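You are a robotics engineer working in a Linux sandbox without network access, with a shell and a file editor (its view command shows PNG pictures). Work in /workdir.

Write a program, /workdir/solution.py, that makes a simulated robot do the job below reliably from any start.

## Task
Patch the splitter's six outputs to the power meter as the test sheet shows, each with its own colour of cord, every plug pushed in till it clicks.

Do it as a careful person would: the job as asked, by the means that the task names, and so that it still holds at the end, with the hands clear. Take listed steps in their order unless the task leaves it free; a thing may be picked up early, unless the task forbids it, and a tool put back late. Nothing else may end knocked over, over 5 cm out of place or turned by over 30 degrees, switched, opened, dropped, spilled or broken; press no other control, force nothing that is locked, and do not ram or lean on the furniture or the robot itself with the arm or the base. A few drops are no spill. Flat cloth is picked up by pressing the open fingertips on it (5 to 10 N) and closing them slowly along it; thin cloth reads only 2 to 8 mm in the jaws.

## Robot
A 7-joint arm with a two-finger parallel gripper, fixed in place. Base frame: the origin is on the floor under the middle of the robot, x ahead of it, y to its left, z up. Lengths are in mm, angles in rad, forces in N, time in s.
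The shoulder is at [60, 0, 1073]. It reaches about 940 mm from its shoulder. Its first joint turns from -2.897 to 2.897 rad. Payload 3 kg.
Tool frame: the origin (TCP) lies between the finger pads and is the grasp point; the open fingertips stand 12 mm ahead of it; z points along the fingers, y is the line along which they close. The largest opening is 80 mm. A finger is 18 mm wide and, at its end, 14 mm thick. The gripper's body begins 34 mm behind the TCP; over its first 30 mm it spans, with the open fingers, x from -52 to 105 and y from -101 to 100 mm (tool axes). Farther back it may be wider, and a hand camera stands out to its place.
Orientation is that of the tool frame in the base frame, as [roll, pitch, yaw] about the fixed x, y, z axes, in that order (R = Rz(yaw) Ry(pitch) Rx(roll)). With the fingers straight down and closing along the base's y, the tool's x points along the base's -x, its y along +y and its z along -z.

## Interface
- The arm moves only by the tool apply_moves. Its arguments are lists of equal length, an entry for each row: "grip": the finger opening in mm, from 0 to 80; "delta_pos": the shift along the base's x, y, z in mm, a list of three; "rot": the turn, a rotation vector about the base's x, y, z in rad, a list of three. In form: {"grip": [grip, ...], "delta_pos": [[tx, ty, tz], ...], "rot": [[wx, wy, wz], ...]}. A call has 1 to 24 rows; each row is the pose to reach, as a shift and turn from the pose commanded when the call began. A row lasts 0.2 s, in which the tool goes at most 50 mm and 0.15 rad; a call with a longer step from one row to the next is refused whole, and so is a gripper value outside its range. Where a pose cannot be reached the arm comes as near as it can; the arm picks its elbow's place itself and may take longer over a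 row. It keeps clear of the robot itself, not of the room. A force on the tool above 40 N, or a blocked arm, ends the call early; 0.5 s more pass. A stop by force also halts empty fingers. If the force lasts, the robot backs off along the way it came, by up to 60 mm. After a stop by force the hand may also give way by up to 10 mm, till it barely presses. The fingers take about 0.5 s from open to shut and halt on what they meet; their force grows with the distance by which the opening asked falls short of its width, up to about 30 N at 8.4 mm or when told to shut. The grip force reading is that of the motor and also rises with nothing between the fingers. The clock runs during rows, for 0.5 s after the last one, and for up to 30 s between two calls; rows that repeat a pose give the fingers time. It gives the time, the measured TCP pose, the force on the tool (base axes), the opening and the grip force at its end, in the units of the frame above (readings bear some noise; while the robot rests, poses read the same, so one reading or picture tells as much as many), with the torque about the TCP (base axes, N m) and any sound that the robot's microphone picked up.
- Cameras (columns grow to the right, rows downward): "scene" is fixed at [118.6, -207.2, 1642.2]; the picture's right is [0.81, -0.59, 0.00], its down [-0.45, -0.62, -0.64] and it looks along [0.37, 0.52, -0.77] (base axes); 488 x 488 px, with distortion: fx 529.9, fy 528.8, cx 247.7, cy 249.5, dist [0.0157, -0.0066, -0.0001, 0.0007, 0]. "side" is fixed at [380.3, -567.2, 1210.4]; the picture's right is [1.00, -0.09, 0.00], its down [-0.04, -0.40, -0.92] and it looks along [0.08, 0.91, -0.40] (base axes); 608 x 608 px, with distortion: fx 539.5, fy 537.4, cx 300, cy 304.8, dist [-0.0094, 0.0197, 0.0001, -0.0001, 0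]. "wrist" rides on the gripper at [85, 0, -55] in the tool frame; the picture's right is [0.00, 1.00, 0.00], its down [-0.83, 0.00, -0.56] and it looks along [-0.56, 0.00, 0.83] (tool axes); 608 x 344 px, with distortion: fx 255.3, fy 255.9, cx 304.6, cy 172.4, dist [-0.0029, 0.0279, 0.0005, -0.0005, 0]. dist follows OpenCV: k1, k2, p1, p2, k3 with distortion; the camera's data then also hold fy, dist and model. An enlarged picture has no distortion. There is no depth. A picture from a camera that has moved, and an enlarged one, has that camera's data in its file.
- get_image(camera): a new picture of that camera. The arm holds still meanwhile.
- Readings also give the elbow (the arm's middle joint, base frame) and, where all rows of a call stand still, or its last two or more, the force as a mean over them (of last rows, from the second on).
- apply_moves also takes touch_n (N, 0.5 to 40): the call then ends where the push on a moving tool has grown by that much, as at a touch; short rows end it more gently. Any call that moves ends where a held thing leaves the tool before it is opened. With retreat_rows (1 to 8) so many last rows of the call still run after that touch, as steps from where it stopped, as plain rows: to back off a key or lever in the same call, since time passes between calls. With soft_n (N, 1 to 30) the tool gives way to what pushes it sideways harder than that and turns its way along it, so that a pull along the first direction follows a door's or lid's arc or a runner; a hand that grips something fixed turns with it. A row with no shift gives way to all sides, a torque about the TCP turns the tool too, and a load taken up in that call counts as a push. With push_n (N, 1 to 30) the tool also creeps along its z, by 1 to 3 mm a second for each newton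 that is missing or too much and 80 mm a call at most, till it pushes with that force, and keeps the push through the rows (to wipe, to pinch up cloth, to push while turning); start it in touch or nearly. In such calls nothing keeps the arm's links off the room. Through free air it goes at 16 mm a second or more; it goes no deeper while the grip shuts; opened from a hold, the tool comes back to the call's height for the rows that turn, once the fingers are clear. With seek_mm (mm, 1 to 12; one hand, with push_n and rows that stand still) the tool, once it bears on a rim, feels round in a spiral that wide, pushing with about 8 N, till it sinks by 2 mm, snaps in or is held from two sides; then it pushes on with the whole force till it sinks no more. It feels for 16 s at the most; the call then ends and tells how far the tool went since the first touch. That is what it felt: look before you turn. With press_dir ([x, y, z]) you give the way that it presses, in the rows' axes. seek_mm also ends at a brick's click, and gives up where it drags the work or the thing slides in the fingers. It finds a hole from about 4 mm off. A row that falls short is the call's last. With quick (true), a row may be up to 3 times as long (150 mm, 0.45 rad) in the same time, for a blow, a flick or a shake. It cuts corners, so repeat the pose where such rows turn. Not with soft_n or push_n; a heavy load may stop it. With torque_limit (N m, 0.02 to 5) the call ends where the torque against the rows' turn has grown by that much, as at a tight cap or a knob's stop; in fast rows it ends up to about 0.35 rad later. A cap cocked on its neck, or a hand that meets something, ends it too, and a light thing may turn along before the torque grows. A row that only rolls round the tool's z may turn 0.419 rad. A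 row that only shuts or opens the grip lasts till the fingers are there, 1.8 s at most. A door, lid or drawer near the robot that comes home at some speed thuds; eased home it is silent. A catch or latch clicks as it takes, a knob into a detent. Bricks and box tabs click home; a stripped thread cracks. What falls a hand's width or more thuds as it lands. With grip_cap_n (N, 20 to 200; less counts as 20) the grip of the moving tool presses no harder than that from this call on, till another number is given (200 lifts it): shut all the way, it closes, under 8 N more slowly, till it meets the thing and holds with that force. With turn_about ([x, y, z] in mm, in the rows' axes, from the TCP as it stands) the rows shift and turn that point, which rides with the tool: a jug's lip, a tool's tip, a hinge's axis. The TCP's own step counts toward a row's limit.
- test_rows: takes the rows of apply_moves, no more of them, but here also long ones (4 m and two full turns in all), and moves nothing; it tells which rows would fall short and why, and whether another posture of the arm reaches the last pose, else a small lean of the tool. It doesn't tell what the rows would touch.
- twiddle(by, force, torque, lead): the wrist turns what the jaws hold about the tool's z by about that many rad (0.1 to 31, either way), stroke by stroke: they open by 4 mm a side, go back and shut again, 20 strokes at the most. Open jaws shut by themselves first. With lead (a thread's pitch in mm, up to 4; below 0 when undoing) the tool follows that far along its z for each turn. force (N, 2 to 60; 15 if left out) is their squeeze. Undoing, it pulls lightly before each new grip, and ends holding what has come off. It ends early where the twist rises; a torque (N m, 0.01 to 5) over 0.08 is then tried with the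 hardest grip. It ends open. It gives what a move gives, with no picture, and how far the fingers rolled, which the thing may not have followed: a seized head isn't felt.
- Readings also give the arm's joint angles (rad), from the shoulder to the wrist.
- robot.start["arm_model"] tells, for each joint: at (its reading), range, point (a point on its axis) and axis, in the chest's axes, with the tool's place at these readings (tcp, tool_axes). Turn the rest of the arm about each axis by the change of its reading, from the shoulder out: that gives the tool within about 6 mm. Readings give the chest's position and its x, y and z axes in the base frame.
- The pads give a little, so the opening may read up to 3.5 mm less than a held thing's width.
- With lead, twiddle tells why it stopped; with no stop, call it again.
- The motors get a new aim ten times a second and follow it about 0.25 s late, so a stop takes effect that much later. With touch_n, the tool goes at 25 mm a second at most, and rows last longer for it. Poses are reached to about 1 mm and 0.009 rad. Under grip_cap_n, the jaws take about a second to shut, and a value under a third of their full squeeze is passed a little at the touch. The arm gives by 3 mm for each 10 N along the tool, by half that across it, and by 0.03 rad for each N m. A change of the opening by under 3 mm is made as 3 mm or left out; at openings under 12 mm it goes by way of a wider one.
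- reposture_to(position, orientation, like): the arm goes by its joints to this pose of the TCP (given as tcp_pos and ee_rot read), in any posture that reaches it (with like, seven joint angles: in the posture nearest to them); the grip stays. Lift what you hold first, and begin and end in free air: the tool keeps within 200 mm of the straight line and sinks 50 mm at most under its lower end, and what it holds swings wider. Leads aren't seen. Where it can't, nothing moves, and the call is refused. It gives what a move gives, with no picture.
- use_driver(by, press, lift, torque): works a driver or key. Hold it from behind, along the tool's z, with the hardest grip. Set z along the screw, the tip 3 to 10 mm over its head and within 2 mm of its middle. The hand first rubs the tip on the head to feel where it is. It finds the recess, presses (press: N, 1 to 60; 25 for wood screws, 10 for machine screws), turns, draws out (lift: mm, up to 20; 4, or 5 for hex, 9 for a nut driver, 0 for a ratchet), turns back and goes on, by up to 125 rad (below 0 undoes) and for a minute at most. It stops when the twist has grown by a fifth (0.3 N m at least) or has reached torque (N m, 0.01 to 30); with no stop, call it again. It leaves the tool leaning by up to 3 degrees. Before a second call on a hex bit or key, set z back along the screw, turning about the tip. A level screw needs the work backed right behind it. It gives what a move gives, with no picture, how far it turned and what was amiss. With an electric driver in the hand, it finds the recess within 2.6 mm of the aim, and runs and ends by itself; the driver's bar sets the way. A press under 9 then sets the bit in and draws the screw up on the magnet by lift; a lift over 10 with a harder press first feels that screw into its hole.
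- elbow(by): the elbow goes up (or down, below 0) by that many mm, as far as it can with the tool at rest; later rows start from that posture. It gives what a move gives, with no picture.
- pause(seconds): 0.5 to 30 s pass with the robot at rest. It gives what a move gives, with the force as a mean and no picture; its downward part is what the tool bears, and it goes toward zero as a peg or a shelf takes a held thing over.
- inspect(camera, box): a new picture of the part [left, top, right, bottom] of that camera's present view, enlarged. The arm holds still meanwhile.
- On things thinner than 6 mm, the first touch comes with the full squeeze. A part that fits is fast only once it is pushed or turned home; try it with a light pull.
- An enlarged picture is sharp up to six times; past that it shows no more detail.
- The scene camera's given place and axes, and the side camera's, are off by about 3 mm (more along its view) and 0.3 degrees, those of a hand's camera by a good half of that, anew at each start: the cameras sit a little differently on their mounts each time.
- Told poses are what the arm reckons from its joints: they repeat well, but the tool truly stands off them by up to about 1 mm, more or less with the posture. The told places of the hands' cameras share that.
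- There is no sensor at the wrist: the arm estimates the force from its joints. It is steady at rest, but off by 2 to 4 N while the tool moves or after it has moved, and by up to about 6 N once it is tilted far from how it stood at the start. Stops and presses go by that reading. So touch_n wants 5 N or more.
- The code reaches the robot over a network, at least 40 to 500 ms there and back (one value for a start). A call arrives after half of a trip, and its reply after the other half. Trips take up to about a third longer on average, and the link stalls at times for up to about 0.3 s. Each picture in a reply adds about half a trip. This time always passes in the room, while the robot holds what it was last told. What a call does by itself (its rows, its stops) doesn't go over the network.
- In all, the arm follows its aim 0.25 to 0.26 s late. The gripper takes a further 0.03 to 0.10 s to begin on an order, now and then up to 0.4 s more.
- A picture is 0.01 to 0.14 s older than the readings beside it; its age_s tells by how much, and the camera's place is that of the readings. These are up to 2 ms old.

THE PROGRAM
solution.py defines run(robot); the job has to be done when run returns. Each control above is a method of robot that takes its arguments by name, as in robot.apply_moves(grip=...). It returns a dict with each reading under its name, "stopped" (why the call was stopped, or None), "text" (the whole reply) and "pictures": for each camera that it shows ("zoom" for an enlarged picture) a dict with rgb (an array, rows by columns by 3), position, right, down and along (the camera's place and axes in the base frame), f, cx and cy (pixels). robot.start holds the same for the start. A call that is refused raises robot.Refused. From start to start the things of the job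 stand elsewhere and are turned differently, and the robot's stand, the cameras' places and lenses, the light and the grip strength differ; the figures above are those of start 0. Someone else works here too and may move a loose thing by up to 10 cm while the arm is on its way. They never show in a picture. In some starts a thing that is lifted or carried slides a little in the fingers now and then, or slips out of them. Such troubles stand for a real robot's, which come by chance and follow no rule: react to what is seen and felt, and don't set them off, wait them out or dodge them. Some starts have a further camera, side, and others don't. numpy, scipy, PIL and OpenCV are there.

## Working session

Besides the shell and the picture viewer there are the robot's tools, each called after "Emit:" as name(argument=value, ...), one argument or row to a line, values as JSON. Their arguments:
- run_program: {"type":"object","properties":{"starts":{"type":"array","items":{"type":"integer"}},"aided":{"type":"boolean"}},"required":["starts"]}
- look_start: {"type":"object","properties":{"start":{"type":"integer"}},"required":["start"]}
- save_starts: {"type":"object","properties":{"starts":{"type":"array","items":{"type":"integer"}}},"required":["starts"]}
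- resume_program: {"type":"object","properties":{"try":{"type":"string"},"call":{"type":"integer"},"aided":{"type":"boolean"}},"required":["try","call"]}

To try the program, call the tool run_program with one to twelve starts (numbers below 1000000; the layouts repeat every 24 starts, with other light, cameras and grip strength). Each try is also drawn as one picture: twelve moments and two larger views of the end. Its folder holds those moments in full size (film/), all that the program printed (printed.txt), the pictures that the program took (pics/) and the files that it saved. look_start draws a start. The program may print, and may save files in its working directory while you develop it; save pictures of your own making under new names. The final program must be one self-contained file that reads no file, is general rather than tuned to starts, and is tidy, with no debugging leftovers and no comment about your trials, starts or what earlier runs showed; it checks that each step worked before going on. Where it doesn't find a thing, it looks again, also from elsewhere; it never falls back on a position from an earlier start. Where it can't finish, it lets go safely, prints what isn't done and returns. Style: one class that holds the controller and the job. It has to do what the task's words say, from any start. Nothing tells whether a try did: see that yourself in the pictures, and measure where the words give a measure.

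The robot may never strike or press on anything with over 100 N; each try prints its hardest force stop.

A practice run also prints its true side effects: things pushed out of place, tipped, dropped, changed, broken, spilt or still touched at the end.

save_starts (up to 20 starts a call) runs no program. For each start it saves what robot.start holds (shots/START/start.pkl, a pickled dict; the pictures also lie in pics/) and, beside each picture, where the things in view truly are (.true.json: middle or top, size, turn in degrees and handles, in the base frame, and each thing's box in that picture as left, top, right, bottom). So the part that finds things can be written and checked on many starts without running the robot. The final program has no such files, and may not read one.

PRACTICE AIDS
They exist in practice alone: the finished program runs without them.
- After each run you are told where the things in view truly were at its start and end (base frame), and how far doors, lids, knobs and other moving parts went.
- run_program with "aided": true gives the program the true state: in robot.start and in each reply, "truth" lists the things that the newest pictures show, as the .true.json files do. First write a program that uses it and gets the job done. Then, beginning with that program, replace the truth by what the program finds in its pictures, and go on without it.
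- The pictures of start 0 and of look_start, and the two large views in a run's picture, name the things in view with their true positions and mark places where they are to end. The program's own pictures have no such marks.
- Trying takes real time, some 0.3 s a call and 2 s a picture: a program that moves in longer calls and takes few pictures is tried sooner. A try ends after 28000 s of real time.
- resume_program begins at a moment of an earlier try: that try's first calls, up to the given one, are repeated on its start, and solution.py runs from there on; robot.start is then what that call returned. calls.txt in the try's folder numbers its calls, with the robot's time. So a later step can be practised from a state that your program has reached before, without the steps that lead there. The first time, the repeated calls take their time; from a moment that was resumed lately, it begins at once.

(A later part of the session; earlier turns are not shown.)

```bash
cd /workdir; sed -n 520,1080p main.py
```

```text
            view = self.face_view(guess)
            fit = self.refit(view, guess)
            if fit.score > 4:
                box.centre, box.heading = fit.centre, fit.heading
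                print('remeasured', box.centre.round(1), np.degrees(box.heading).round(1), round(fit.score, 1), 'moved', np.linalg.norm((self.box_middle(box) - box.origin)[:2]).round(1))  # DBG
                return view
        raise RuntimeError('a box was lost from sight')

    def locate_boxes(self):
        """Look round from above for the two boxes, beginning where the scene camera points."""
        scene = self.robot.start['pictures']['scene']
        drop = scene['position'][2] - (self.SHOULDER[2] - 300)
        middle = self.azimuth(np.array(scene['position']) - np.array(scene['along']) * drop / scene['along'][2])
        found = []
        for offset, reach in ((0, 400), (0.35, 330), (-0.35, 330), (0, 500), (0.9, 400), (-0.9, 400)):
            start, swing = self.azimuth(self.pos), self.wrap(middle + offset - self.azimuth(self.pos))
            for share in np.linspace(0, 1, int(abs(swing) / 0.7) + 2)[1:]:
                azimuth = start + share * swing
                self.move(self.SHOULDER + self.ahead(azimuth) * reach + UP * 50, azimuth, 0.0)
            view = self.picture()
            if self.gains is None:
                self.gains = view.gains
            for guess in self.find_rows(view):
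                if any(np.linalg.norm(guess.centre - box.centre) < 200 for box in found):
                    continue
                box = self.measure_box(guess)
                if box.score > 7:
                    found.append(box)
                    self.table = np.mean([box.centre[2] for box in found]) - self.SOCKET_HEIGHT
            if len(found) >= 2:
                self.boxes = sorted(sorted(found, key=lambda box: -box.score)[:2], key=lambda box: box.light)
                for box in self.boxes:
                    box.origin = self.box_middle(box)
                    print('box', box.centre.round(1), np.degrees(box.heading).round(1), round(box.score, 1))  # DBG
                return
        raise RuntimeError('the splitter and the meter were not found')

    def box_middle(self, box):
        return box.centre + self.ahead(box.heading) * self.BOX_DEPTH / 2

    def proudness(self, box, neighbour):
        """How far the neighbour stands ahead of a box's front, within the hand's width of its sockets."""
        front = neighbour.centre + np.outer(np.linspace(-0.5, 0.5, 66) * self.BOX_WIDTH,
                                            self.right(neighbour.heading)) - box.centre
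        near = abs(front @ self.right(box.heading)) < 2.5 * self.PITCH + 106
        return np.max(-front[near] @ self.ahead(box.heading), initial=-np.inf)

    def plan_nudge(self, box, neighbour):
        """Where to push a box's front, and how far, to line it up with the least shift of its middle."""
        inward = np.sign((neighbour.centre - box.centre) @ self.right(box.heading))
        plans = []
        for across in inward * self.PITCH * np.arange(-1, 4):
            arm = self.right(box.heading) * across
            for push in np.arange(3.0, 70.0, 2.0):
                heading = box.heading + push * across / (134 ** 2 + across ** 2)
                moved = SimpleNamespace(heading=heading, centre=(
                    box.centre + arm + self.ahead(box.heading) * push - self.right(heading) * across))
                shift = np.linalg.norm(self.box_middle(moved) - box.origin)
                proud = max(self.proudness(neighbour, moved), self.proudness(moved, neighbour))
                if shift < self.NUDGE_LIMIT:
                    plans.append((10 * max(proud - self.PROUD_LIMIT + 4, 0) + shift, across, push))
        return min(plans)[1:] if plans else None

    def make_room(self):
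        """Ease a box back where it would keep the hand from its neighbour's inner sockets."""
        for _ in range(3):
            end = max((0, 1), key=lambda end: self.proudness(self.boxes[1 - end], self.boxes[end]))
            box, neighbour = self.boxes[end], self.boxes[1 - end]
            proud = self.proudness(neighbour, box)
            if proud < self.PROUD_LIMIT or self.snags[end] or all((colour, 1 - end) in self.plugged for colour in self.sheet):
                return
            plan = self.plan_nudge(box, neighbour)
            print('proud', round(proud, 1), plan)  # DBG
            if plan is None:
                return
            across, push = plan
            forward = self.ahead(box.heading)
            touch = box.centre + self.right(box.heading) * across - forward * 14 + UP * 22
            self.grip = 60.0
            if not self.come_over(touch - forward * 30, box.heading, self.LEAN):
                return
            self.move(touch - forward * 30)
            self.move(touch + forward * 5, step=3, touch_n=5)
            self.move(self.pos + forward * (push + 7), step=2, touch_n=32)
            self.move(self.pos - forward * 40)
            box.centre = box.centre + forward * push / 2
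            self.remeasure(box)

    # ------------------------------------------------------------------ the test sheet

    @staticmethod
    def against_paper(view):
        """A picture of the sheet, given against the white of its paper."""
        size = int(view.matrix[0, 0] / 26) * 2 + 1
        paper = cv2.morphologyEx(cv2.blur(view.rgb.min(2), (3, 3)), cv2.MORPH_CLOSE, np.ones((size, size), np.uint8))
        return view.rgb / np.maximum(paper, 60)[..., None]

    @staticmethod
    def find_bars(ink):
        """The left and right ends of the six bars in an upside-down mask of ink, top row first, or None."""
        for step, length in ((cv2.MORPH_CLOSE, 5), (cv2.MORPH_OPEN, 17)):
            ink = cv2.morphologyEx(np.uint8(ink), step, np.ones((1, length), np.uint8))
        _, labels, stats, centres = cv2.connectedComponentsWithStats(ink)
        width = stats[:, cv2.CC_STAT_WIDTH]
        wide = np.nonzero((width > 55) & (width < 150) & (stats[:, cv2.CC_STAT_HEIGHT] < 0.3 * width))[0]
        for one in wide:
            stack = wide[(abs(centres[wide, 0] - centres[one, 0]) < 14) & (abs(width[wide] / width[one] - 1) < 0.2)]
            stack = stack[np.argsort(-centres[stack, 1])]
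            for bars in (stack[first:first + 6] for first in range(len(stack) - 5)):
                pitch = -np.diff(centres[bars, 1])
                if np.ptp(pitch) < 0.5 * pitch.mean():
                    pixels = [np.argwhere(labels == bar)[:, ::-1] for bar in bars]
                    return np.array([[bar[abs(bar[:, 0] - end) < 4].mean(0)
                                      for end in (bar[:, 0].max(), bar[:, 0].min())] for bar in pixels])
        return None

    @staticmethod
    def glyph_likeness(ink, glyph):
        """How well a character matches somewhere in a patch of ink."""
        drawn = cv2.putText(np.zeros((160, 160), np.uint8), glyph, (20, 130), cv2.FONT_HERSHEY_SIMPLEX, 4, 255, 14)
        left, top, wide, high = cv2.boundingRect(drawn)
        drawn = drawn[top:top + high, left:left + wide].astype(np.float32)
        shapes = [cv2.resize(drawn, (round(height * stretch * wide / high), height), interpolation=cv2.INTER_AREA)
                  for height in (19, 21, 23, 25) for stretch in (0.8, 0.95, 1.1)]
        return max(cv2.matchTemplate(ink, cv2.GaussianBlur(np.pad(shape, 3), (0, 0), 1), cv2.TM_CCOEFF_NORMED).max()
                   for shape in shapes)

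    def decipher(self, image, bars):
        """Read each bar's colour, output and channel; None if one of them is unclear."""
        plan = np.float32([(end, 30 + 32 * row) for row in range(6) for end in (60, 230)])
        sheet = cv2.warpPerspective(image, cv2.findHomography(bars.reshape(-1, 2), plan)[0], (290, 220))
        rows = [sheet[10 + 32 * row:51 + 32 * row] for row in range(6)]
        labels = [row[12:29, 110:180].reshape(-1, 3) for row in rows]
        tints = self.tints(np.array([label[np.argsort(np.ptp(label, axis=1))[-350:]].mean(0) for label in labels]))
        scores = [np.transpose(list(tints.values()))]
        for glyphs, columns in (('123456', slice(8, 56)), ('ABCDEF', slice(236, 284))):
            scores.append(np.array([[self.glyph_likeness(1 - row[:, columns].mean(2), glyph) for glyph in glyphs]
                                    for row in rows]))
        picks = [linear_sum_assignment(-score)[1] for score in scores]
        if any(score[range(6), pick].min() < least for score, pick, least in zip(scores, picks, (0.2, 0.7, 0.75))):
            return None
        return {list(tints)[colour]: (output, channel) for colour, output, channel in zip(*picks)}

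    def read_sheet(self):
        """Read the sheet that stands behind the boxes, from as many places as it takes."""
        self.grip = 80.0
        for back, across, height in ((210, 0, 430), (150, 0, 400), (180, -70, 450), (180, 70, 380), (260, 0, 450)):
            self.travel(self.work_point(back, across) + UP * height, self.work_heading(), np.radians(40))
            image = self.against_paper(self.picture())
            for level in (0.8, 0.86, 0.73):
                bars = self.find_bars(image.min(2) < level)
                sheet = None if bars is None else self.decipher(image, bars)
                if sheet:
                    self.sheet = sheet
                    print('sheet:', ', '.join(f'{output + 1} {colour} {"ABCDEF"[channel]}'
                                              for colour, (output, channel) in sheet.items()))
                    return
        raise RuntimeError('the test sheet could not be read')

    # ------------------------------------------------------------------ cords on the table

    def tints(self, rgb):
        """How well each pixel, given against the table's white, matches each colour of cord."""
        red, green, blue = np.moveaxis(rgb, -1, 0)
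        hue = np.degrees(np.arctan2(0.866 * (green - blue), red - (green + blue) / 2))
        chroma = np.ptp(rgb, axis=-1)
        tints = {colour: np.minimum(chroma / full, 1) * np.exp(-0.5 * (((hue - mid + 180) % 360 - 180) / width) ** 2)
                 for colour, (mid, width, full) in self.COLOURS.items()}
        bright = np.clip((chroma / np.maximum(1.03 - rgb.min(-1), 0.05) - 0.62) / 0.25, 0, 1)
        tints['orange'] *= bright
        tints['brown'] *= 1 - bright
        return tints

    def open_view(self, view):
        """Mask of the picture that the fingers, the boxes and the seated plugs leave free."""
        half = self.reply['grip_width'] / 2
        solids = [self.pos + self.rot.apply([(x, side * (half + y), z) for x in (-12, 12) for y, z in (
            (-2, 14), (17, 14), (-2, -30), (30, -30))]) for side in (-1, 1)]
        for box in self.boxes:
            solids.append(np.array([self.at_height(
                box.centre + self.right(box.heading) * side * (self.BOX_WIDTH / 2 + 2) + self.ahead(box.heading) * deep,
                high) for side in (-1, 1) for deep in (-2, self.BOX_DEPTH) for high in (8, self.BOX_HEIGHT + 2)]))
        for colour, end in self.plugged:
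            heading = self.boxes[end].heading
            solids.append(np.array([
                self.socket_for(colour, end) + self.right(heading) * side - self.ahead(heading) * out + UP * high
                for side in (-8, 8) for out in (0, self.SEATED_LENGTH) for high in (-8, 7)]))
        mask = np.ones(view.rgb.shape[:2], np.uint8)
        for solid in solids:
            corners = np.clip(self.project(view, solid), -5000, 5000).astype(np.int32)
            cv2.fillConvexPoly(mask, cv2.convexHull(corners), 0)
        return mask.astype(np.float32)

    def chart(self, view, centre, half):
        """A plan of the table round a point, a pixel to the millimetre, sorted by colour of cord."""
        origin = self.at_height(centre - half, self.PLUG_AXIS)
        grid = (origin, np.eye(3)[0], np.eye(3)[1], (2 * half, 2 * half))
        seen = self.rectify(view, self.open_view(view), *grid) > 0.99
        rgb = cv2.GaussianBlur(self.rectify(view, view.rgb, *grid), (0, 0), 0.6)
        grey = np.where(seen, rgb.mean(2), 180)
        white = cv2.medianBlur(np.clip(grey * 0.8, 30, 255).astype(np.uint8), 35) / np.float32(0.8)
        rgb = np.where(seen[..., None], rgb / white[..., None], 1).astype(np.float32)
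        tints = self.tints(rgb)
        # A brown plug's glossy top can be as bright as an orange cord, but not as an orange plug.
        bodies = cv2.morphologyEx(np.uint8(tints['orange'] + tints['brown'] > 0.3), cv2.MORPH_OPEN, np.ones((5, 5)))
        dull = bodies * (cv2.dilate(np.ptp(rgb, axis=2) + 0.6 * rgb.min(2), np.ones((9, 9))) < 0.95)
        tints['brown'] = np.minimum(tints['brown'] + 1.7 * dull * tints['orange'], 1).astype(np.float32)
        tints['orange'] *= 1 - dull
        wires = np.max(list(tints.values()), axis=0) > 0.25
        return SimpleNamespace(origin=origin, eye=view.eye, rgb=rgb, seen=seen, white=white, tints=tints, wires=wires)

    def read_chart(self, chart, layer, points):
        return self.sample(layer.astype(np.float32, copy=False), (points - chart.origin)[..., :2])

    def match_plug(self, chart, colour, centre, heading):
        """Match a plug's coloured outline near a point; returns the likeness and the best centre."""
        forward, right = self.ahead(heading), self.right(heading)
        sight = (centre - chart.eye) / (chart.eye[2] - centre[2])
        slant = np.array([sight @ forward, sight @ right])
        template = np.zeros((4 * 23, 4 * 67), np.uint8)
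        for outline, half_height in ((((-3, 4.5), (17, 4.5)), 4), (((-25, 2), (-3, 3.5)), 1), (((-40, 1.5), (-25, 1.5)), 0)):
            corners = [np.array([along + 35.5, side * wide + 11.5]) + level * half_height * slant
                       for along, wide in outline for side in (-1, 1) for level in (-1, 1)]
            cv2.fillConvexPoly(template, cv2.convexHull(np.round(np.array(corners) * 4 - 0.5).astype(np.int32)), 255)
        template = cv2.GaussianBlur(cv2.resize(template, (67, 23), interpolation=cv2.INTER_AREA) / np.float32(255),
                                    (0, 0), 0.9)
        corner = centre - forward * 51 - right * 16 - chart.origin
        patch = cv2.warpAffine(chart.tints[colour], np.c_[forward[:2], right[:2], corner[:2]], (99, 33),
                               flags=cv2.INTER_LINEAR | cv2.WARP_INVERSE_MAP)
        likeness = np.nan_to_num(cv2.matchTemplate(patch, template, cv2.TM_CCOEFF_NORMED))
        row, column = np.unravel_index(likeness.argmax(), likeness.shape)
        return likeness[row, column], centre + forward * (column - 16) + right * (row - 5)

    def find_plugs(self, chart):
        """The plugs that lie in a chart."""
        plugs = []
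        for colour, tint in chart.tints.items():
            solid = cv2.GaussianBlur(tint, (0, 0), 3.5)
            rows, columns = np.nonzero((solid > 0.4) & (solid == cv2.dilate(solid, np.ones((19, 19), np.uint8))))
            for index in np.argsort(-solid[rows, columns])[:14]:
< truncated lines 241-333 >
...missing(), [(plug.colour, *plug.centre[:2].round().astype(int).tolist(), round(np.degrees(plug.heading)), round(float(plug.likeness), 2), round(self.table_margin(plug.centre))) for plug in self.loose])  # DBG

    def trace(self, chart, plug, length=400):
        """Follow a cord from its plug, also where it is hidden; gives its points every 5 mm."""
        tint = np.where(chart.seen, cv2.GaussianBlur(chart.tints[plug.colour], (0, 0), 0.8), 0.1)
        points = plug.centre - np.outer(np.arange(5, 26, 5), self.ahead(plug.heading))
        paths, headings, scores = points[None], np.full((1, 5), plug.heading), np.zeros(1)
        bends = np.radians(np.arange(-18, 19, 6))
        for _ in range(5, length // 5):
            heading = (headings[:, -1:] + bends).ravel()
            parent = np.repeat(np.arange(len(paths)), len(bends))
            point = paths[parent, -1] - 5 * self.ahead(heading)
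            fresh = np.linalg.norm(paths[parent, :-4] - point[:, None], axis=2).min(1) > 6
            score = (scores[:, None] - 1.5 * bends ** 2).ravel() + self.read_chart(chart, tint, point) * fresh
            order = np.argsort(-score)
            cells = np.round(np.c_[point[order, :2] / 1.5, heading[order] * 6])
            best = order[np.sort(np.unique(cells, axis=0, return_index=True)[1])[:250]]
            paths = np.concatenate([paths[parent[best]], point[best, None]], 1)
            headings, scores = np.c_[headings[parent[best]], heading[best]], score[best]
        seen = self.read_chart(chart, chart.seen, paths[0]) > 0.5
        found = seen & (self.read_chart(chart, tint, paths[0]) > 0.12)
        count = np.cumsum(2 * found - seen.astype(int))[::-1].argmax()
        smooth = np.convolve(np.pad(headings[0], (1, 2), mode='edge'), np.ones(4) / 4, 'valid')
        return [SimpleNamespace(distance=5.0 * (index + 1), point=paths[0, index], heading=smooth[index],
                                found=found[index]) for index in range(len(found) - count)]

    def examine(self, expected):
        """Look closely at a plug; returns it with its surroundings, or None if it is not there."""
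        heading = self.work_heading()
        side = np.sign((expected.centre - self.work_point(0, 0)) @ self.right(heading))
        for back, turn in ((0, 0.0), (70, side * 0.5)):
            chart = self.look(expected.centre - self.ahead(heading) * back, 250, heading + turn, 280)
            alike = [plug for plug in self.loose if plug.colour == expected.colour and plug.chart is chart
                     and np.linalg.norm(plug.centre - expected.centre) < 120]
            if alike:
                break
        else:
            alike = [plug for plug in self.loose if plug is expected and plug.chart and plug.likeness > 0.9]
        if not alike:
            print('not there', expected.colour, expected.centre.round(), round(float(expected.likeness), 2))  # DBG
            self.misses.append(expected.centre)
            self.forget(expected)
            return None
        plug = min(alike, key=lambda plug: np.linalg.norm(plug.centre - expected.centre))
        plug.cord = self.trace(plug.chart, plug)
        plug.others = self.foreign(plug.chart, plug)
        plug.key = plug.colour, self.destination(plug)
        return plug

    def sight_far_cord(self, plug):
        """Note the pieces of a plug's cord that show farther along the boxes' fronts."""
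        across = (plug.centre - self.work_point(0, 0)) @ self.right(self.work_heading())
        plug.chart = self.look(self.work_point(90, across - np.copysign(330, across)), 280, self.work_heading(), 280)
        own = cv2.GaussianBlur(plug.chart.tints[plug.colour], (0, 0), 0.8) > 0.3
        points = plug.chart.origin + np.argwhere(own[None])[::15, ::-1]
        plug.cord = [SimpleNamespace(point=point, distance=np.linalg.norm(point - plug.centre), found=True)
                     for point in points]
        plug.others = np.float32(plug.chart.wires & (cv2.dilate(np.uint8(own), np.ones((5, 5))) == 0))

    def forget(self, plug):
        self.loose = [other for other in self.loose if other is not plug]

    def expect_at(self, plug, point):
        """Note where a plug that was moved should lie now."""
        plug.centre, plug.likeness = self.at_height(point, self.PLUG_AXIS), 0.0

    def foreign(self, chart, plug):
        """The chart's cords and plugs, less this plug and its cord."""
        own = np.zeros(chart.wires.shape, np.uint8)
        line = np.array([plug.centre] + [piece.point for piece in plug.cord])
        cv2.polylines(own, [np.round(line - chart.origin)[:, :2].astype(np.int32)], False, 1, 7)
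        body = self.patch(plug.centre, plug.heading, (-18, 22), (0, 7)).reshape(-1, 3)
        cv2.fillConvexPoly(own, cv2.convexHull(np.round(body - chart.origin)[:, :2].astype(np.int32)), 1)
        return (chart.wires & (own == 0)).astype(np.float32)

    def destination(self, plug):
        """The index of the box that a plug is to go into."""
        ends = self.open_ends(plug.colour)
        mates = [other.centre for other in self.loose if other.colour == plug.colour and other is not plug]
        offset = plug.centre - (mates[0] if mates else self.work_point(0, 0))
        return ends[0] if len(ends) == 1 else int(offset @ (self.boxes[1].centre - self.boxes[0].centre) > 0)

    # ------------------------------------------------------------------ bringing a plug within reach

    def clutter(self, plug, centre, heading, along, across):
        """Area of other cords within a patch on each side of a line."""
        values = self.read_chart(plug.chart, plug.others, self.patch(centre, heading, along, across))
        return values[:len(values) // 2].sum(), values[len(values) // 2:].sum()

    def meets_plug(self, plug, centre, heading, opening=OPENING):
        """Whether the fingers would come down on another plug."""
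        for other in self.loose:
            offset = other.centre + np.outer(np.arange(-15, 26, 5), self.ahead(other.heading)) - centre
            along, across = offset @ self.ahead(heading), abs(offset @ self.right(heading))
            if other is not plug and np.any((along > -12) & (along < 16) & (across < opening / 2 + 19)):
                return True
        return False

    def accessible(self, point, heading, lean=LEAN, margin=5.0):
        pos = self.at_height(point, self.tip_drop(lean))
        return self.in_reach(pos, heading, lean) and self.clearance(pos, heading, lean) > margin

    def is_walled_in(self, plug):
        return self.clearance(self.at_height(plug.centre, self.tip_drop(self.LEAN)), plug.heading, self.LEAN) <= 5

    def is_crossed(self, plug, front=26):
        """Whether another cord runs over or under the plug, up to that far ahead of its centre."""
        return min(self.clutter(plug, plug.centre, plug.heading, (-12, front), (8, 12))) > 5

    def is_crowded(self, plug):
        return sum(self.clutter(plug, plug.centre, plug.heading, (-10, 8), (8, 25))) > 6

    def may_go(self, plug, point, distance):
        """Whether the cord's place that far from the plug may be brought to a point."""
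        spans = [np.linalg.norm(point - self.socket_for(colour, end))
                 for colour, end in self.plugged if colour == plug.colour]
        return distance + max(spans, default=0) < self.CORD_SPAN and self.table_margin(point) > 35

    def list_picks(self, plug):
        """The step that takes a plug straight to its socket, if the hand can get at it."""
        if not self.accessible(plug.centre, plug.heading):
            return []
        cost = 45 * (self.is_crossed(plug, 10) + self.meets_plug(plug, plug.centre, plug.heading))
        return [SimpleNamespace(kind='pick', act=self.plug_in, cost=cost + 150 * (plug.key in self.rolled),
                                distance=0.0, heading=plug.heading)]

    def list_body_holds(self, plug):
        """The ways to take a plug by its body for laying it elsewhere."""
        point, holds = plug.centre + self.ahead(plug.heading) * 3, []
        for flip, lean, cost in ((0, self.LEAN, 40), (0, self.STEEP, 50), (np.pi, self.LEAN, 70), (np.pi, self.STEEP, 70)):
            if self.accessible(point, plug.heading + flip, lean, 4):
                cost += 60 * (self.is_crossed(plug, 10) + self.meets_plug(plug, point, plug.heading + flip))
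                holds.append(SimpleNamespace(
                    kind='body', act=self.relay, cost=cost, distance=-3.0, point=point, along=plug.heading,
                    facing=plug.heading, heading=plug.heading + flip, flip=flip, lean=lean, opening=self.OPENING))
        return holds

    def cord_hold(self, plug, piece, skew, flip, lean):
        """A way to pinch a piece of a plug's cord, or None if the hand can't get there."""
        heading, opening = piece.heading + skew + flip, 16 + 9 * abs(np.tan(skew))
        point = piece.point + self.ahead(heading) * 2 * np.sin(lean)
        if not piece.found or not self.accessible(point, heading, lean, 4):
            return None
        wires = sum(self.clutter(plug, point, heading, (-8, 5), (3, opening / 2 + 15)))
        cost = (20 + piece.distance / 3 + 35 * skew ** 2 + min(6 * wires, 90) + 30 * bool(flip)
                + 100 * self.meets_plug(plug, point, heading, opening) + 10 * (lean != self.LEAN))
        return SimpleNamespace(kind='cord', act=self.relay, cost=cost, distance=piece.distance, point=point,
                               along=piece.heading, facing=piece.heading, heading=heading, flip=flip, lean=lean,
                               opening=opening)

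    def list_cord_holds(self, plug):
        """The ways to take a plug by its cord for laying it elsewhere."""
        holds = [self.cord_hold(plug, piece, skew, flip, lean) for piece in plug.cord[7:16] + plug.cord[16::2]
                 for skew in np.radians((0, 20, -20, 40, -40, 60, -60))
                 for flip in (0, np.pi) for lean in (self.LEAN, self.STEEP)]
        return [hold for hold in holds if hold]

    def list_rolls(self, plug):
        """The ways to hang a plug from its cord and lay it down sideways, which turns it on to its next face."""
        holds = [self.cord_hold(plug, piece, 0.0, flip, self.FACE_LEAN)
                 for piece in plug.cord[10:15] for flip in (0, np.pi) if plug.key in self.rolled]
        holds = [hold for hold in holds if hold]
        for hold in holds:
            hold.kind, hold.cost = 'roll', hold.cost - 60
            hold.flip = np.copysign(np.pi / 2, self.wrap(hold.heading - self.work_heading()))
            hold.facing = hold.heading - hold.flip
        return holds

    def list_rakes(self, plug):
        """The places where the shut fingertips can be set down between a box and a plug's cord."""
        line = [SimpleNamespace(distance=-7.0, point=plug.centre + self.ahead(plug.heading) * 7)]
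        line += [piece for piece in plug.cord if piece.found]
        points = np.array([piece.point for piece in line])
        widths = np.interp([piece.distance for piece in line], (0, 25), (4.5, 1.5))
        rakes = []
        for piece in line:
            heading = self.nearest_box(piece.point).heading
            beside = abs((points - piece.point) @ self.right(heading)) < 17
            edge = np.max(((points - piece.point) @ self.ahead(heading) + widths)[beside])
            for gap, lean, cost in ((8, self.RAKE_LEAN, 15), (8, self.LEAN, 20), (5, self.LEAN, 30), (2.5, self.LEAN, 60)):
                point = piece.point + self.ahead(heading) * (edge + gap + 2.6)
                if edge < 25 and self.box_gap(point[None])[0] < 130 and self.accessible(point, heading, lean, 3):
                    cost += min(3 * sum(self.clutter(plug, point, heading, (-4, 8), (0, 14))), 50)
                    rakes.append(SimpleNamespace(kind='rake', act=self.rake, cost=cost + 0.4 * abs(piece.distance - 55),
                                                 distance=piece.distance, point=point, heading=heading, lean=lean))
                    break
        return rakes

    def list_drags(self, plug):
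        """The step that draws a plug from a box with the shut fingertips pressed on it."""
        heading = self.nearest_box(plug.centre).heading
        point = plug.centre + self.ahead(plug.heading) * 7 + self.ahead(heading) * 3.5
        pos = self.at_height(point, self.tip_drop(self.DRAG_LEAN) + 2 * self.PLUG_AXIS)
        if not (self.in_reach(pos, heading, self.DRAG_LEAN) and self.clearance(pos, heading, self.DRAG_LEAN) > 2):
            return []
        return [SimpleNamespace(kind='drag', act=self.drag, cost=75, distance=0.0, point=pos, heading=heading)]

    def choose_spot(self, plug, hold):
        """Where to bring the hand so that a plug held close lies clear and within reach."""
        chart = plug.chart
        room = cv2.distanceTransform((chart.seen & (plug.others == 0)).astype(np.uint8), cv2.DIST_L2, 3)
        shifts = np.stack(np.meshgrid(np.arange(-200, 201, 10), np.arange(-200, 201, 10), 0), -1).reshape(-1, 3)
        shifts = shifts[self.box_gap(plug.centre + shifts) > 100]
        length = np.linalg.norm(shifts, axis=1)
        spots = []
        for heading in self.work_heading() + np.radians(np.arange(-90, 91, 15)):
            outline = np.array([self.ahead(heading) * along + self.right(heading) * across
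                                for along in (-14, -3, 8, 20, 30) for across in (-20, -10, 0, 10, 20)])
            free = self.read_chart(chart, room, (plug.centre + shifts)[:, None] + outline).min(1)
            costs = (length / 4 + np.maximum(shifts @ self.ahead(hold.along), 0) / 2 + 60 * (length < 35)
                     + 25 * abs(self.wrap(heading - hold.facing)) + 12 * np.maximum(12 - free, 0) + 100 * (free < 3))
            spots += [(cost, plug.centre + shift, heading) for cost, shift in zip(costs, shifts)]
        for _, centre, heading in sorted(spots, key=lambda spot: spot[0])[:6000]:
            hand = centre - self.ahead(heading) * hold.distance
            if (self.table_margin(centre) > 60 and 300 < self.radius(centre) < 790
                    and self.may_go(plug, hand, hold.distance) and self.accessible(centre, heading, margin=25)
                    and self.accessible(hand, heading + hold.flip, hold.lean, 10)):
                return hand, heading + hold.flip
        return None

    def choose_tow(self, plug, hold):
        """Where to bring the hand so that a cord held far from its plug draws it out to the open table."""
        across = (hold.point - self.work_point(0, 0)) @ self.right(self.work_heading())
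        goal = self.work_point(260, np.clip(across, -230, 230))
        for share in np.linspace(1, 0.2, 9):
            hand = hold.point + share * (goal - hold.point)
            if (np.linalg.norm(hand - hold.point) > 40 and self.may_go(plug, hand, hold.distance)
                    and self.accessible(hand, hold.heading, hold.lean, 10)):
                return hand, hold.heading
```

Emit:
resume_program(
  try="050_start2",
  call=655,
  aided=true,
)

```text
start 2: the program ran to its end; ended at 1444 s after 73 calls; force stops 0; side effects: none; picture: runs/051_start2/film.png
truly, at the start (base frame, mm): blue patch cord middle [622.0, 192.0, 742.0]; blue plug middle [666.0, 487.0, 744.0], turned -8.0 degrees; blue plug middle [579.0, -104.0, 744.0], turned 172.0 degrees; orange patch cord middle [442.0, 110.0, 742.0]; orange plug middle [443.0, 408.0, 744.0], turned 0.0 degrees; orange plug middle [442.0, -188.0, 744.0], turned 180.0 degrees; green patch cord middle [630.0, 170.0, 742.0]; green plug middle [619.0, 465.0, 744.0], turned 1.0 degrees; green plug middle [635.0, -126.0, 744.0], turned -178.0 degrees; brown patch cord middle [539.0, 182.0, 742.0]; brown plug middle [561.0, 479.0, 744.0], turned -4.0 degrees; brown plug middle [517.0, -115.0, 744.0], turned 176.0 degrees; red patch cord middle [696.0, 57.0, 742.0]; red plug middle [660.0, 353.0, 744.0], turned 6.0 degrees; red plug middle [735.0, -239.0, 744.0], turned -173.0 degrees; yellow patch cord middle [470.0, 72.0, 742.0]
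truly, at the end (base frame, mm): blue patch cord middle [575.0, 136.0, 754.0]; blue plug middle [678.0, 343.0, 782.0], turned -84.0 degrees; blue plug middle [701.0, -49.0, 782.0], turned -88.0 degrees; orange patch cord middle [550.0, 146.0, 754.0]; orange plug middle [681.0, 305.0, 782.0], turned -84.0 degrees; orange plug middle [698.0, 26.0, 782.0], turned -87.0 degrees; green patch cord middle [529.0, 128.0, 749.0]; green plug middle [684.0, 268.0, 782.0], turned -86.0 degrees; green plug middle [406.0, -114.0, 745.0], turned -77.0 degrees; brown patch cord middle [556.0, 77.0, 755.0]; brown plug middle [687.0, 230.0, 781.0], turned -85.0 degrees; brown plug middle [700.0, -11.0, 783.0], turned -87.0 degrees; red patch cord middle [571.0, 11.0, 753.0]; red plug middle [690.0, 192.0, 782.0], turned -85.0 degrees; red plug middle [706.0, -163.0, 782.0], turned -88.0 degrees; yellow patch cord middle [564.0, -6.0, 753.0]
[739.0, 750.0] -90; w7.0 -> 25,0; [739.0, 750.0] -91; w7.0 -> 40,0; [739.0, 750.0] -91; w7.0 -> 35,0.5; [739.0, 751.0] -89; w7.0 -> 35,-0.5; [739.0, 750.0] -90; w7.0 -> 50,0.7; [739.0, 750.0] -90; w7.0 -> 50,-0.7; [740.0, 750.0] -90
```

```bash
cd /workdir; sed -n 759,853p main.py
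```

```text
            for index in np.argsort(-solid[rows, columns])[:14]:
                centre = chart.origin + [columns[index], rows[index], 0]
                heading = 0.0
                for turns in (np.arange(0, 360, 10), np.arange(-6, 7, 2), (-1, 0, 1)):
                    fits = [(*self.match_plug(chart, colour, centre, heading + turn), heading + turn)
                            for turn in np.radians(turns)]
                    likeness, centre, heading = max(fits, key=lambda fit: fit[0])
                plug = SimpleNamespace(colour=colour, centre=centre, heading=self.wrap(heading), likeness=likeness,
                                       chart=chart)
                body = self.read_chart(chart, tint, self.patch(centre, heading, (0, 14), (0, 2))).mean()
                nose = self.read_chart(chart, tint, self.patch(centre, heading, (21, 26), (0, 2))).mean()
                around = self.patch(centre, heading, (-22, 26), (0, 7))
                if (likeness > 0.62 and body > 0.4 and nose < 0.6 * body
                        and self.read_chart(chart, chart.seen, around).mean() > 0.9
                        and self.read_chart(chart, chart.white, around).mean() > 90):
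                    plugs.append(plug)
        return sorted(plugs, key=lambda plug: -plug.likeness)

    def patch(self, centre, heading, along, across):
        """Points a millimetre apart within a range along a line and a range on both sides of it."""
        sides = np.arange(across[0], across[1] + 0.5)
        along, across = np.meshgrid(np.arange(along[0], along[1] + 0.5), np.append(-sides[::-1], sides))
        return centre + along[..., None] * self.ahead(heading) + across[..., None] * self.right(heading)

    def open_ends(self, colour):
        return [end for end in (0, 1) if (colour, end) not in self.plugged]

    def missing(self):
        """How many plugs are neither seated nor seen."""
        return 2 * len(self.sheet) - len(self.plugged) - len(self.loose)

    def table_margin(self, point):
        """How far a point lies inside the table's edge."""
        return np.inf if self.area is None else cv2.pointPolygonTest(self.area, (point[0], point[1]), True)

    def outline_table(self, charts):
        corners = [self.socket(box, index)[:2] for box in self.boxes for index in (-1, 6)]
        for chart in charts:
            top = cv2.morphologyEx(np.uint8(chart.seen & (chart.white > 158)), cv2.MORPH_OPEN, np.ones((21, 21)))
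            outlines = cv2.findContours(top, cv2.RETR_EXTERNAL, cv2.CHAIN_APPROX_SIMPLE)[0]
            if outlines:
                corners += list(max(outlines, key=cv2.contourArea)[:, 0] + chart.origin[:2])
        self.area = cv2.convexHull(np.float32(corners))

    def is_credible(self, plug):
        """A doubtful outline counts only where a plug is expected, or when nothing better is left."""
        misses = sum(np.linalg.norm(plug.centre - place) < 10 for place in self.misses)
        if plug.likeness < 0.95 and (self.table_margin(plug.centre) < -5 or misses > 1):
            return False
        for old in self.loose:
            distance = np.linalg.norm(old.centre - plug.centre) if old.colour == plug.colour else np.inf
            if (distance < 8 and abs(self.wrap(old.heading - plug.heading)) < 0.26
                    or distance < 120 and not old.likeness and plug.likeness > 0.78):
                return True
        return plug.likeness > self.least_likeness

    def is_gone(self, chart, plug):
        """Whether a chart shows bare table where a plug lay."""
        body = self.patch(plug.centre, plug.heading, (-3, 17), (0, 3))
        return (self.read_chart(chart, chart.seen, body).min() > 0.9
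                and self.read_chart(chart, chart.tints[plug.colour], body).mean() < 0.15)

    def look(self, point, height, heading, half):
        """Chart the table round a point and bring the list of loose plugs up to date."""
        chart = self.chart(self.aim_at(point, height, heading), point, half)
        chart.plugs = [plug for plug in self.find_plugs(chart) if self.is_credible(plug)]
        kept = [plug for plug in self.loose if not self.is_gone(chart, plug) and all(
            other.colour != plug.colour or np.linalg.norm(other.centre - plug.centre) > 25 for other in chart.plugs)]
        kept.sort(key=lambda plug: -np.linalg.norm(plug.centre - point))
        sure = [plug for plug in chart.plugs if plug.likeness > self.SURE_LIKENESS]
        self.loose = []
        for plug in sure + sorted(kept + chart.plugs[len(sure):], key=lambda plug: -min(plug.likeness, self.SURE_LIKENESS)):
            alike = [other for other in self.loose if other.colour == plug.colour]
            if (len(alike) < len(self.open_ends(plug.colour))
                    and all(np.linalg.norm(plug.centre - other.centre) > 25 for other in alike)
                    and all(np.linalg.norm(plug.centre - other.centre) > 6 for other in self.loose)):
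                self.loose.append(plug)
        return chart

    def survey(self):
        """Look over the table in front of the boxes till all loose plugs are found."""
        stations = [(170, across, 350, 0.0) for across in (-270, 0, 270)]
        stations += [(20, side * 380, 300, -side * 0.85) for side in (1, -1)]
        stations += [(back, across * side, 250, 0.4 * side) for back, side in ((90, 1), (260, -1))
                     for across in (-390, -130, 130, 390)]
        charts = []
        for back, across, height, turn in stations:
            if self.area is None and len(charts) == 3:
                self.outline_table(charts)
                self.loose = [plug for plug in self.loose if plug.likeness > 0.95 or self.table_margin(plug.centre) > -5]
            if self.area is not None and not self.missing():
                break
            charts.append(self.look(self.work_point(back, across), height, self.work_heading() + turn, height))
        print('survey', round(self.reply['time']), 'missing', self.missing(), [(plug.colour, *plug.centre[:2].round().astype(int).tolist(), round(np.degrees(plug.heading)), round(float(plug.likeness), 2), round(self.table_margin(plug.centre))) for plug in self.loose])  # DBG
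```

```bash
cd /workdir; sed -n 1080,1370p main.py
```

```text
                return hand, hold.heading
        return None

    def relay(self, plug, hold):
        """Take a plug or its cord and lay it elsewhere; tells whether the arm could try."""
        spot = (self.choose_spot if hold.distance <= 80 else self.choose_tow)(plug, hold)
        if spot is None:
            return False
        hand, heading = spot
        floor = self.tip_drop(hold.lean)
        self.grip = hold.opening
        print('  relay d', hold.distance, 'cost', round(hold.cost), 'at', hold.point[:2].round(), round(np.degrees(hold.heading)), 'skew', round(np.degrees(self.wrap(hold.heading - hold.along))), 'lean', round(np.degrees(hold.lean)), 'to', hand[:2].round(), round(np.degrees(heading)), hold.kind)  # DBG
        if not self.come_over(self.at_height(hold.point, floor), hold.heading, hold.lean,
                              [(self.at_height(hand, floor + 5), heading, hold.lean)]):
            return False
        height = self.lower(hold.point, hold.heading, hold.lean, self.OVER_CORDS if hold.kind == 'body' else 0)
        print('  height', round(height, 1))  # DBG
        if height > (7 if hold.kind == 'body' else 3.5):
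            self.rise()
            return True
        self.set_grip(0.0)
        print('  width', self.reply['grip_width'])  # DBG
        if self.draw_back(hold.along, 45 if self.is_crossed(plug) else 3):
            if hold.kind == 'roll':
                self.roll(plug, hold, hand, heading)
            else:
                self.convey(self.at_height(hand, floor + 22), heading)
        trail = self.ahead(self.heading - hold.flip)
        if hold.distance > 80:
            trail = (plug.centre - self.pos) / np.linalg.norm(plug.centre - self.pos)
        self.expect_at(plug, self.pos + trail * hold.distance)
        self.put_down()
        return True

    def draw_back(self, heading, distance):
        """Lift what the fingers hold just off the table, drawing it back from under what lies on it."""
        back = self.pos - self.ahead(heading) * distance + UP * 6
        return self.creep(back if self.clearance(back, self.heading, self.lean) > 3 else self.pos + UP * 6)

    def roll(self, plug, hold, hand, heading):
        """Let a plug hang from the pinched cord, then lay it down across the fingers."""
        length, back = hold.distance, -self.ahead(heading - hold.flip)
        top = self.at_height(hand - back * (length + 20), length + 42)
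        if (self.creep(self.at_height(self.pos + self.ahead(hold.along) * 0.4 * length, length + 42))
                and self.convey(top, heading)):
            for out, height in ((8, length + 22), (0.7 * length + 10, 0.7 * length),
                                (length + 20, self.tip_drop(hold.lean) + 6)):
                self.creep(self.at_height(top + back * out, height))
            self.rolled.discard(plug.key)

    def convey(self, goal, heading):
        """Bring what the fingers hold to a pose, by a way that keeps the hand clear."""
        start, start_heading, lean = self.pos, self.heading, self.lean
        turn = self.turn_between(start, start_heading, goal, heading)
        away = -self.ahead(self.work_heading())
        least = min(self.clearance(start, start_heading, lean) - 1, 6)

        def is_clear(via, part):
            legs = ((start, via, 0, part), (via, goal, part, 1))
            return all(self.clearance(begin + share * (end - begin),
                                      start_heading + turn * (first + share * (last - first)), lean) > least
                       for begin, end, first, last in legs for share in np.linspace(0.1, 1, 10))

        middle = (start + goal) / 2 + UP * 10
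        detours = [(middle, 0.5), (start + away * 50 + UP * 20, 0.0), (middle + away * 40 + UP * 25, 0.5),
                   (start + away * 90 + UP * 40, 0.3), (middle + away * 80 + UP * 50, 0.5)]
        via, part = next((detour for detour in detours if is_clear(*detour)),
                         (self.at_height(start, self.TRAVEL_HEIGHT), 0.0))
        return self.creep(via, start_heading + turn * part, lean) and self.creep(goal, heading, lean)

    def put_down(self):
        """Lower what the fingers hold to the table, let go and rise."""
        floor = self.at_height(self.pos, self.tip_drop(self.lean) + 5)
        if self.clearance(floor, self.heading, self.lean) > 2:
            self.move(floor, step=6, touch_n=7)
        self.set_grip(self.OPENING)
        self.rise()

    def rake(self, plug, hook):
        """Set the shut fingertips down behind a cord and draw it out; tells whether the arm could try."""
        floor, back = self.tip_drop(hook.lean), -self.ahead(hook.heading)
        pos = self.at_height(hook.point, floor)
        stroke = np.clip(140 - self.box_gap(pos[None])[0] + max(hook.distance - 55, 0), 45, 220)
        while stroke > 30 and not self.may_go(plug, pos + back * stroke, min(hook.distance, 100)):
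            stroke -= 10
        print('  rake d', hook.distance, 'cost', round(hook.cost), 'at', pos[:2].round(), 'stroke', round(stroke))  # DBG
        self.grip = 0.0
        if not self.come_over(pos, hook.heading, hook.lean, [(pos + back * stroke, hook.heading, hook.lean)]):
            return False
        height = self.lower(pos, hook.heading, hook.lean)
        print('  height', round(height, 1))  # DBG
        if height < 9:
            if height > 1.8:
                self.rows(np.outer(np.arange(9), back * 2.5) - UP)
            self.creep(self.at_height(pos + back * stroke, floor + 0.9))
            self.move(self.pos - back * 4 + UP * 12)
            self.expect_at(plug, plug.centre + back * stroke / 2)
        self.rise()
        return True

    def drag(self, plug, step):
        """Press on a plug and draw it away from the boxes; tells whether the arm could try."""
        back = -self.ahead(step.heading)
        self.grip = 0.0
        if not self.come_over(step.point, step.heading, self.DRAG_LEAN):
            return False
        height = self.lower(step.point, step.heading, self.DRAG_LEAN)
        print('  drag height', round(height, 1))  # DBG
        if height < 14 and self.may_go(plug, step.point + back * 64, 0):
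            self.rows(np.outer(np.arange(1, 17), back * 4), push_n=5, press_dir=(-UP).tolist())
            self.expect_at(plug, plug.centre + back * 30)
        self.rise()
        return True

    # ------------------------------------------------------------------ plugging in

    def holding(self):
        return 6.2 < self.reply['grip_width'] < 9.4

    def staging(self, box, index):
        return self.at_height(self.socket(box, index) - self.ahead(box.heading) * 70, self.CARRY_HEIGHT)

    def pick(self, plug):
        """Take a plug by its body; returns how it sits in the fingers, or None."""
        high = self.is_crowded(plug) or self.is_crossed(plug)
        height = self.lower(plug.centre - self.ahead(plug.heading) * (0 if high else 3), plug.heading, self.LEAN,
                            self.OVER_CORDS if high else 0)
        width = self.set_grip(0.0) if height < self.OVER_CORDS + 1.6 else self.OPENING
        print('  pick', 'high' if high else 'deep', round(height, 1), width, 'table', round(self.table, 1))  # DBG
        if not self.holding():
            if width < 6:
                self.misses.append(plug.centre)
            elif 6 < height < 10:
                still = np.zeros((4, 3))    # a finger stands on another plug and draws it aside
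                self.rows(still, push_n=4, press_dir=(-UP).tolist())
                self.grip = 76.0
                self.rows(still, push_n=4, press_dir=(-UP).tolist())
                self.move(self.pos + UP * 15)
        elif width < np.median(self.widths) - 0.45 and not self.tries[(*plug.key, 'roll')] > 1:
            self.rolled.add(plug.key)
        else:
            return SimpleNamespace(nose=self.PLUG_HALF_LENGTH - (self.pos - plug.centre) @ self.ahead(plug.heading),
                                   level=self.pos[2] + self.SOCKET_HEIGHT - self.PLUG_AXIS + 0.2, width=width)
        self.set_grip(self.OPENING)
        self.rise()
        return None

    def carry(self, plug, box, index):
        """Bring the held plug in front of its socket."""
        if self.is_crossed(plug) and not self.draw_back(self.heading, 30):
            return False
        lifted = self.at_height(self.pos, 55)
        if self.clearance(lifted - self.ahead(self.heading) * 15, self.heading, self.LEAN) > 5:
            lifted -= self.ahead(self.heading) * 15
        return (self.creep(lifted) and self.holding() and self.convey(self.staging(box, index), box.heading)
                and self.holding())

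    def sight_plug(self, view, held):
        """How far the held plug's axis lies to the right of the TCP and below it."""
        right = self.right(self.heading)
        corner = self.pos + self.ahead(self.heading) * (held.nose - 8) + UP * 2 - right * 8
        front = self.rectify(view, view.rgb, corner, right / 10, -UP / 10, (161, 200))
        chroma = np.ptp(front[:, 60:100].mean(1), axis=1)
        top = np.argmax(chroma > 0.5 * chroma[:150].max())
        chroma = np.ptp(front[top + 5:top + 20].mean(0), axis=1)
        columns = np.nonzero(chroma >= 0.5 * chroma.max())[0]
        return (columns[0] + columns[-1]) / 20 - 8, top / 10 - 2 + self.PLUG_AXIS

    def aim(self, box, index, held, trust):
        """Where the hand has to be for the held plug's nose to meet its socket; None if the box is not there.

        The picture may correct the height that the grasp on the table gave by up to trust.
        """
        view = self.picture()
        fit = self.refit(view, box)
        aside, drop = self.sight_plug(view, held)
        print('  refit', (fit.centre - box.centre).round(1), np.degrees(fit.heading - box.heading).round(1), round(fit.score, 1), 'aside', round(aside, 1), 'z', round(fit.centre[2] + drop + 0.9, 1), 'level', round(held.level, 1))  # DBG
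        if fit.score < 4 or np.linalg.norm(fit.centre - box.centre) > 20:
            return None
        box.centre, box.heading = fit.centre, fit.heading
        mouth = self.socket(box, index) - self.ahead(box.heading) * held.nose
        level = held.level + np.clip(mouth[2] + drop + 0.9 - held.level, -trust, trust) * 0.7
        return np.append((mouth - self.right(box.heading) * np.clip(aside, -1, 1))[:2], level)

    def press(self, rest, end):
        """Push on in small steps till the latch clicks, the plug sticks or the hand is past the end."""
        forward = self.ahead(self.heading)
        for _ in range(10):
            if self.clicks or not self.holding():
                break
            self.rows(np.outer([1, 2, 2], forward))
            depth, force = (self.pos - end) @ forward, (rest - self.force) @ forward
            print('     press', round(depth, 1), round(force, 1))  # DBG
            if force > (8 if depth < self.AT_MOUTH else 12.5) or depth > 1:
                break

    def wiggle(self, rest, rounds):
        """Push on while rocking the plug a little; a straight push may slide the box before the latch takes."""
        forward, right = self.ahead(self.heading), self.right(self.heading)
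        phases = np.arange(1, 13)[:, None] * np.pi / 3
        for _ in range(rounds):
            if self.clicks or not self.holding() or (rest - self.force) @ forward > 23:
                break
            self.rows(np.minimum(phases / 4, 2) * forward + np.sin(phases) * right + np.sin(phases / 2) * UP,
                      0.025 * np.sin(phases / 2) * right, turn_about=(forward * 22 - UP * 10).tolist())
            print('     wiggle', self.clicks, round((rest - self.force) @ forward, 1))  # DBG

    def ease_off(self, rest):
        forward = self.ahead(self.heading)
        self.rows([forward * ((self.force - rest) @ forward) / self.STIFFNESS] * 2)

    def push_home(self, end, seek):
        """Push the held plug on till it clicks; with seek, feel round for the way where it is blocked."""
        forward, rest = self.ahead(self.heading), self.force
        self.rows(np.outer([2, 4, 6, 7, 7], forward))
        self.press(rest, end)
        if seek and not self.clicks and (self.pos - end) @ forward < self.AT_MOUTH:
            self.ease_off(rest)
            self.rows(np.zeros((3, 3)), push_n=10, seek_mm=4, press_dir=forward.tolist())
            print('     seek', round((self.pos - end) @ forward, 1))  # DBG
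        if (self.pos - end) @ forward > self.AT_MOUTH:
            self.wiggle(rest, 4)
        print('  insert', self.clicks, 'lateral', round((self.pos - end) @ self.right(self.heading), 1), 'z', round(self.pos[2] - end[2], 1))  # DBG
        self.ease_off(rest)

    def comes_out(self):
        """Draw the held plug gently back from its socket; tells whether the socket lets it go."""
        return self.move(self.pos - self.ahead(self.heading) * 12, step=1.2, touch_n=7) or not self.reply['stopped']

    def insert(self, box, index, held):
        """Push the held plug into its socket, with a fresh aim if it is blocked; tells whether it sticks there."""
        for trust, seek in ((1, False), (4, False), (4, True)):
            mouth = self.aim(box, index, held, trust)
            if mouth is None:
                break
            forward = self.ahead(box.heading)
            self.move(mouth - forward * 14, box.heading, self.LEAN, step=12)
            if not self.settle(mouth - forward * 5, box.heading, self.LEAN, 0.5) or not self.holding():
                break
            self.push_home(mouth + forward * self.SOCKET_DEPTH, seek)
            if self.clicks or not self.comes_out():
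                return True
            if not (self.holding() and self.creep(self.staging(box, index), box.heading)):
                break
        return False

    def withdraw(self):
        """Let go of a seated plug and rise clear of it."""
        self.set_grip(self.OPENING)
        self.move(self.pos + UP * 18 - self.ahead(self.heading) * 8, step=10)
        self.move(self.at_height(self.pos - self.ahead(self.heading) * 40, self.TRAVEL_HEIGHT))

    def give_back(self, box):
        """Take a plug that did not go in away from its box."""
        back = -self.ahead(box.heading)
        self.move(self.pos + back * 20, step=4, touch_n=12)
        self.creep(self.at_height(self.pos + back * 30, 80))
        self.creep(self.at_height(self.pos + back * (130 - self.box_gap(self.pos[None])[0]), 60))

    def plug_in(self, plug, _):
        """Take a plug to its socket and seat it; tells whether the arm could try."""
        colour, end = plug.key
        box, index = self.boxes[end], self.sheet[colour][end]
        seat = self.socket(box, index) - self.ahead(box.heading) * 15 + UP * 11
        self.grip = self.OPENING
        if not self.come_over(self.at_height(plug.centre, self.tip_drop(self.LEAN)), plug.heading, self.LEAN,
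                              [(pos, box.heading, self.LEAN) for pos in (self.staging(box, index), seat)]):
            return False
        held = self.pick(plug)
        if held is None:
            return True
        arrived, self.clicks = self.carry(plug, box, index), 0
        if arrived and self.insert(box, index, held):
            self.withdraw()
            self.forget(plug)
            if self.clicks:
                self.plugged.add(plug.key)
                self.widths.append(held.width)
                print(f'{self.name(colour, end)} clicked in')
            else:
                self.check_sockets([end])
            return True
        print('  failed, arrived', arrived, self.reply['stopped'], self.reply['grip_width'], self.force)  # DBG
        if self.box_gap(self.pos[None])[0] < 100 and self.reply['grip_width'] > 2:
            self.give_back(box)
        self.expect_at(plug, self.pos)
        self.put_down()
        if arrived:
            self.tries[colour, end, 'refused'] += 1
            if self.tries[colour, end, 'refused'] > 1:
                self.rolled.add(plug.key)
```

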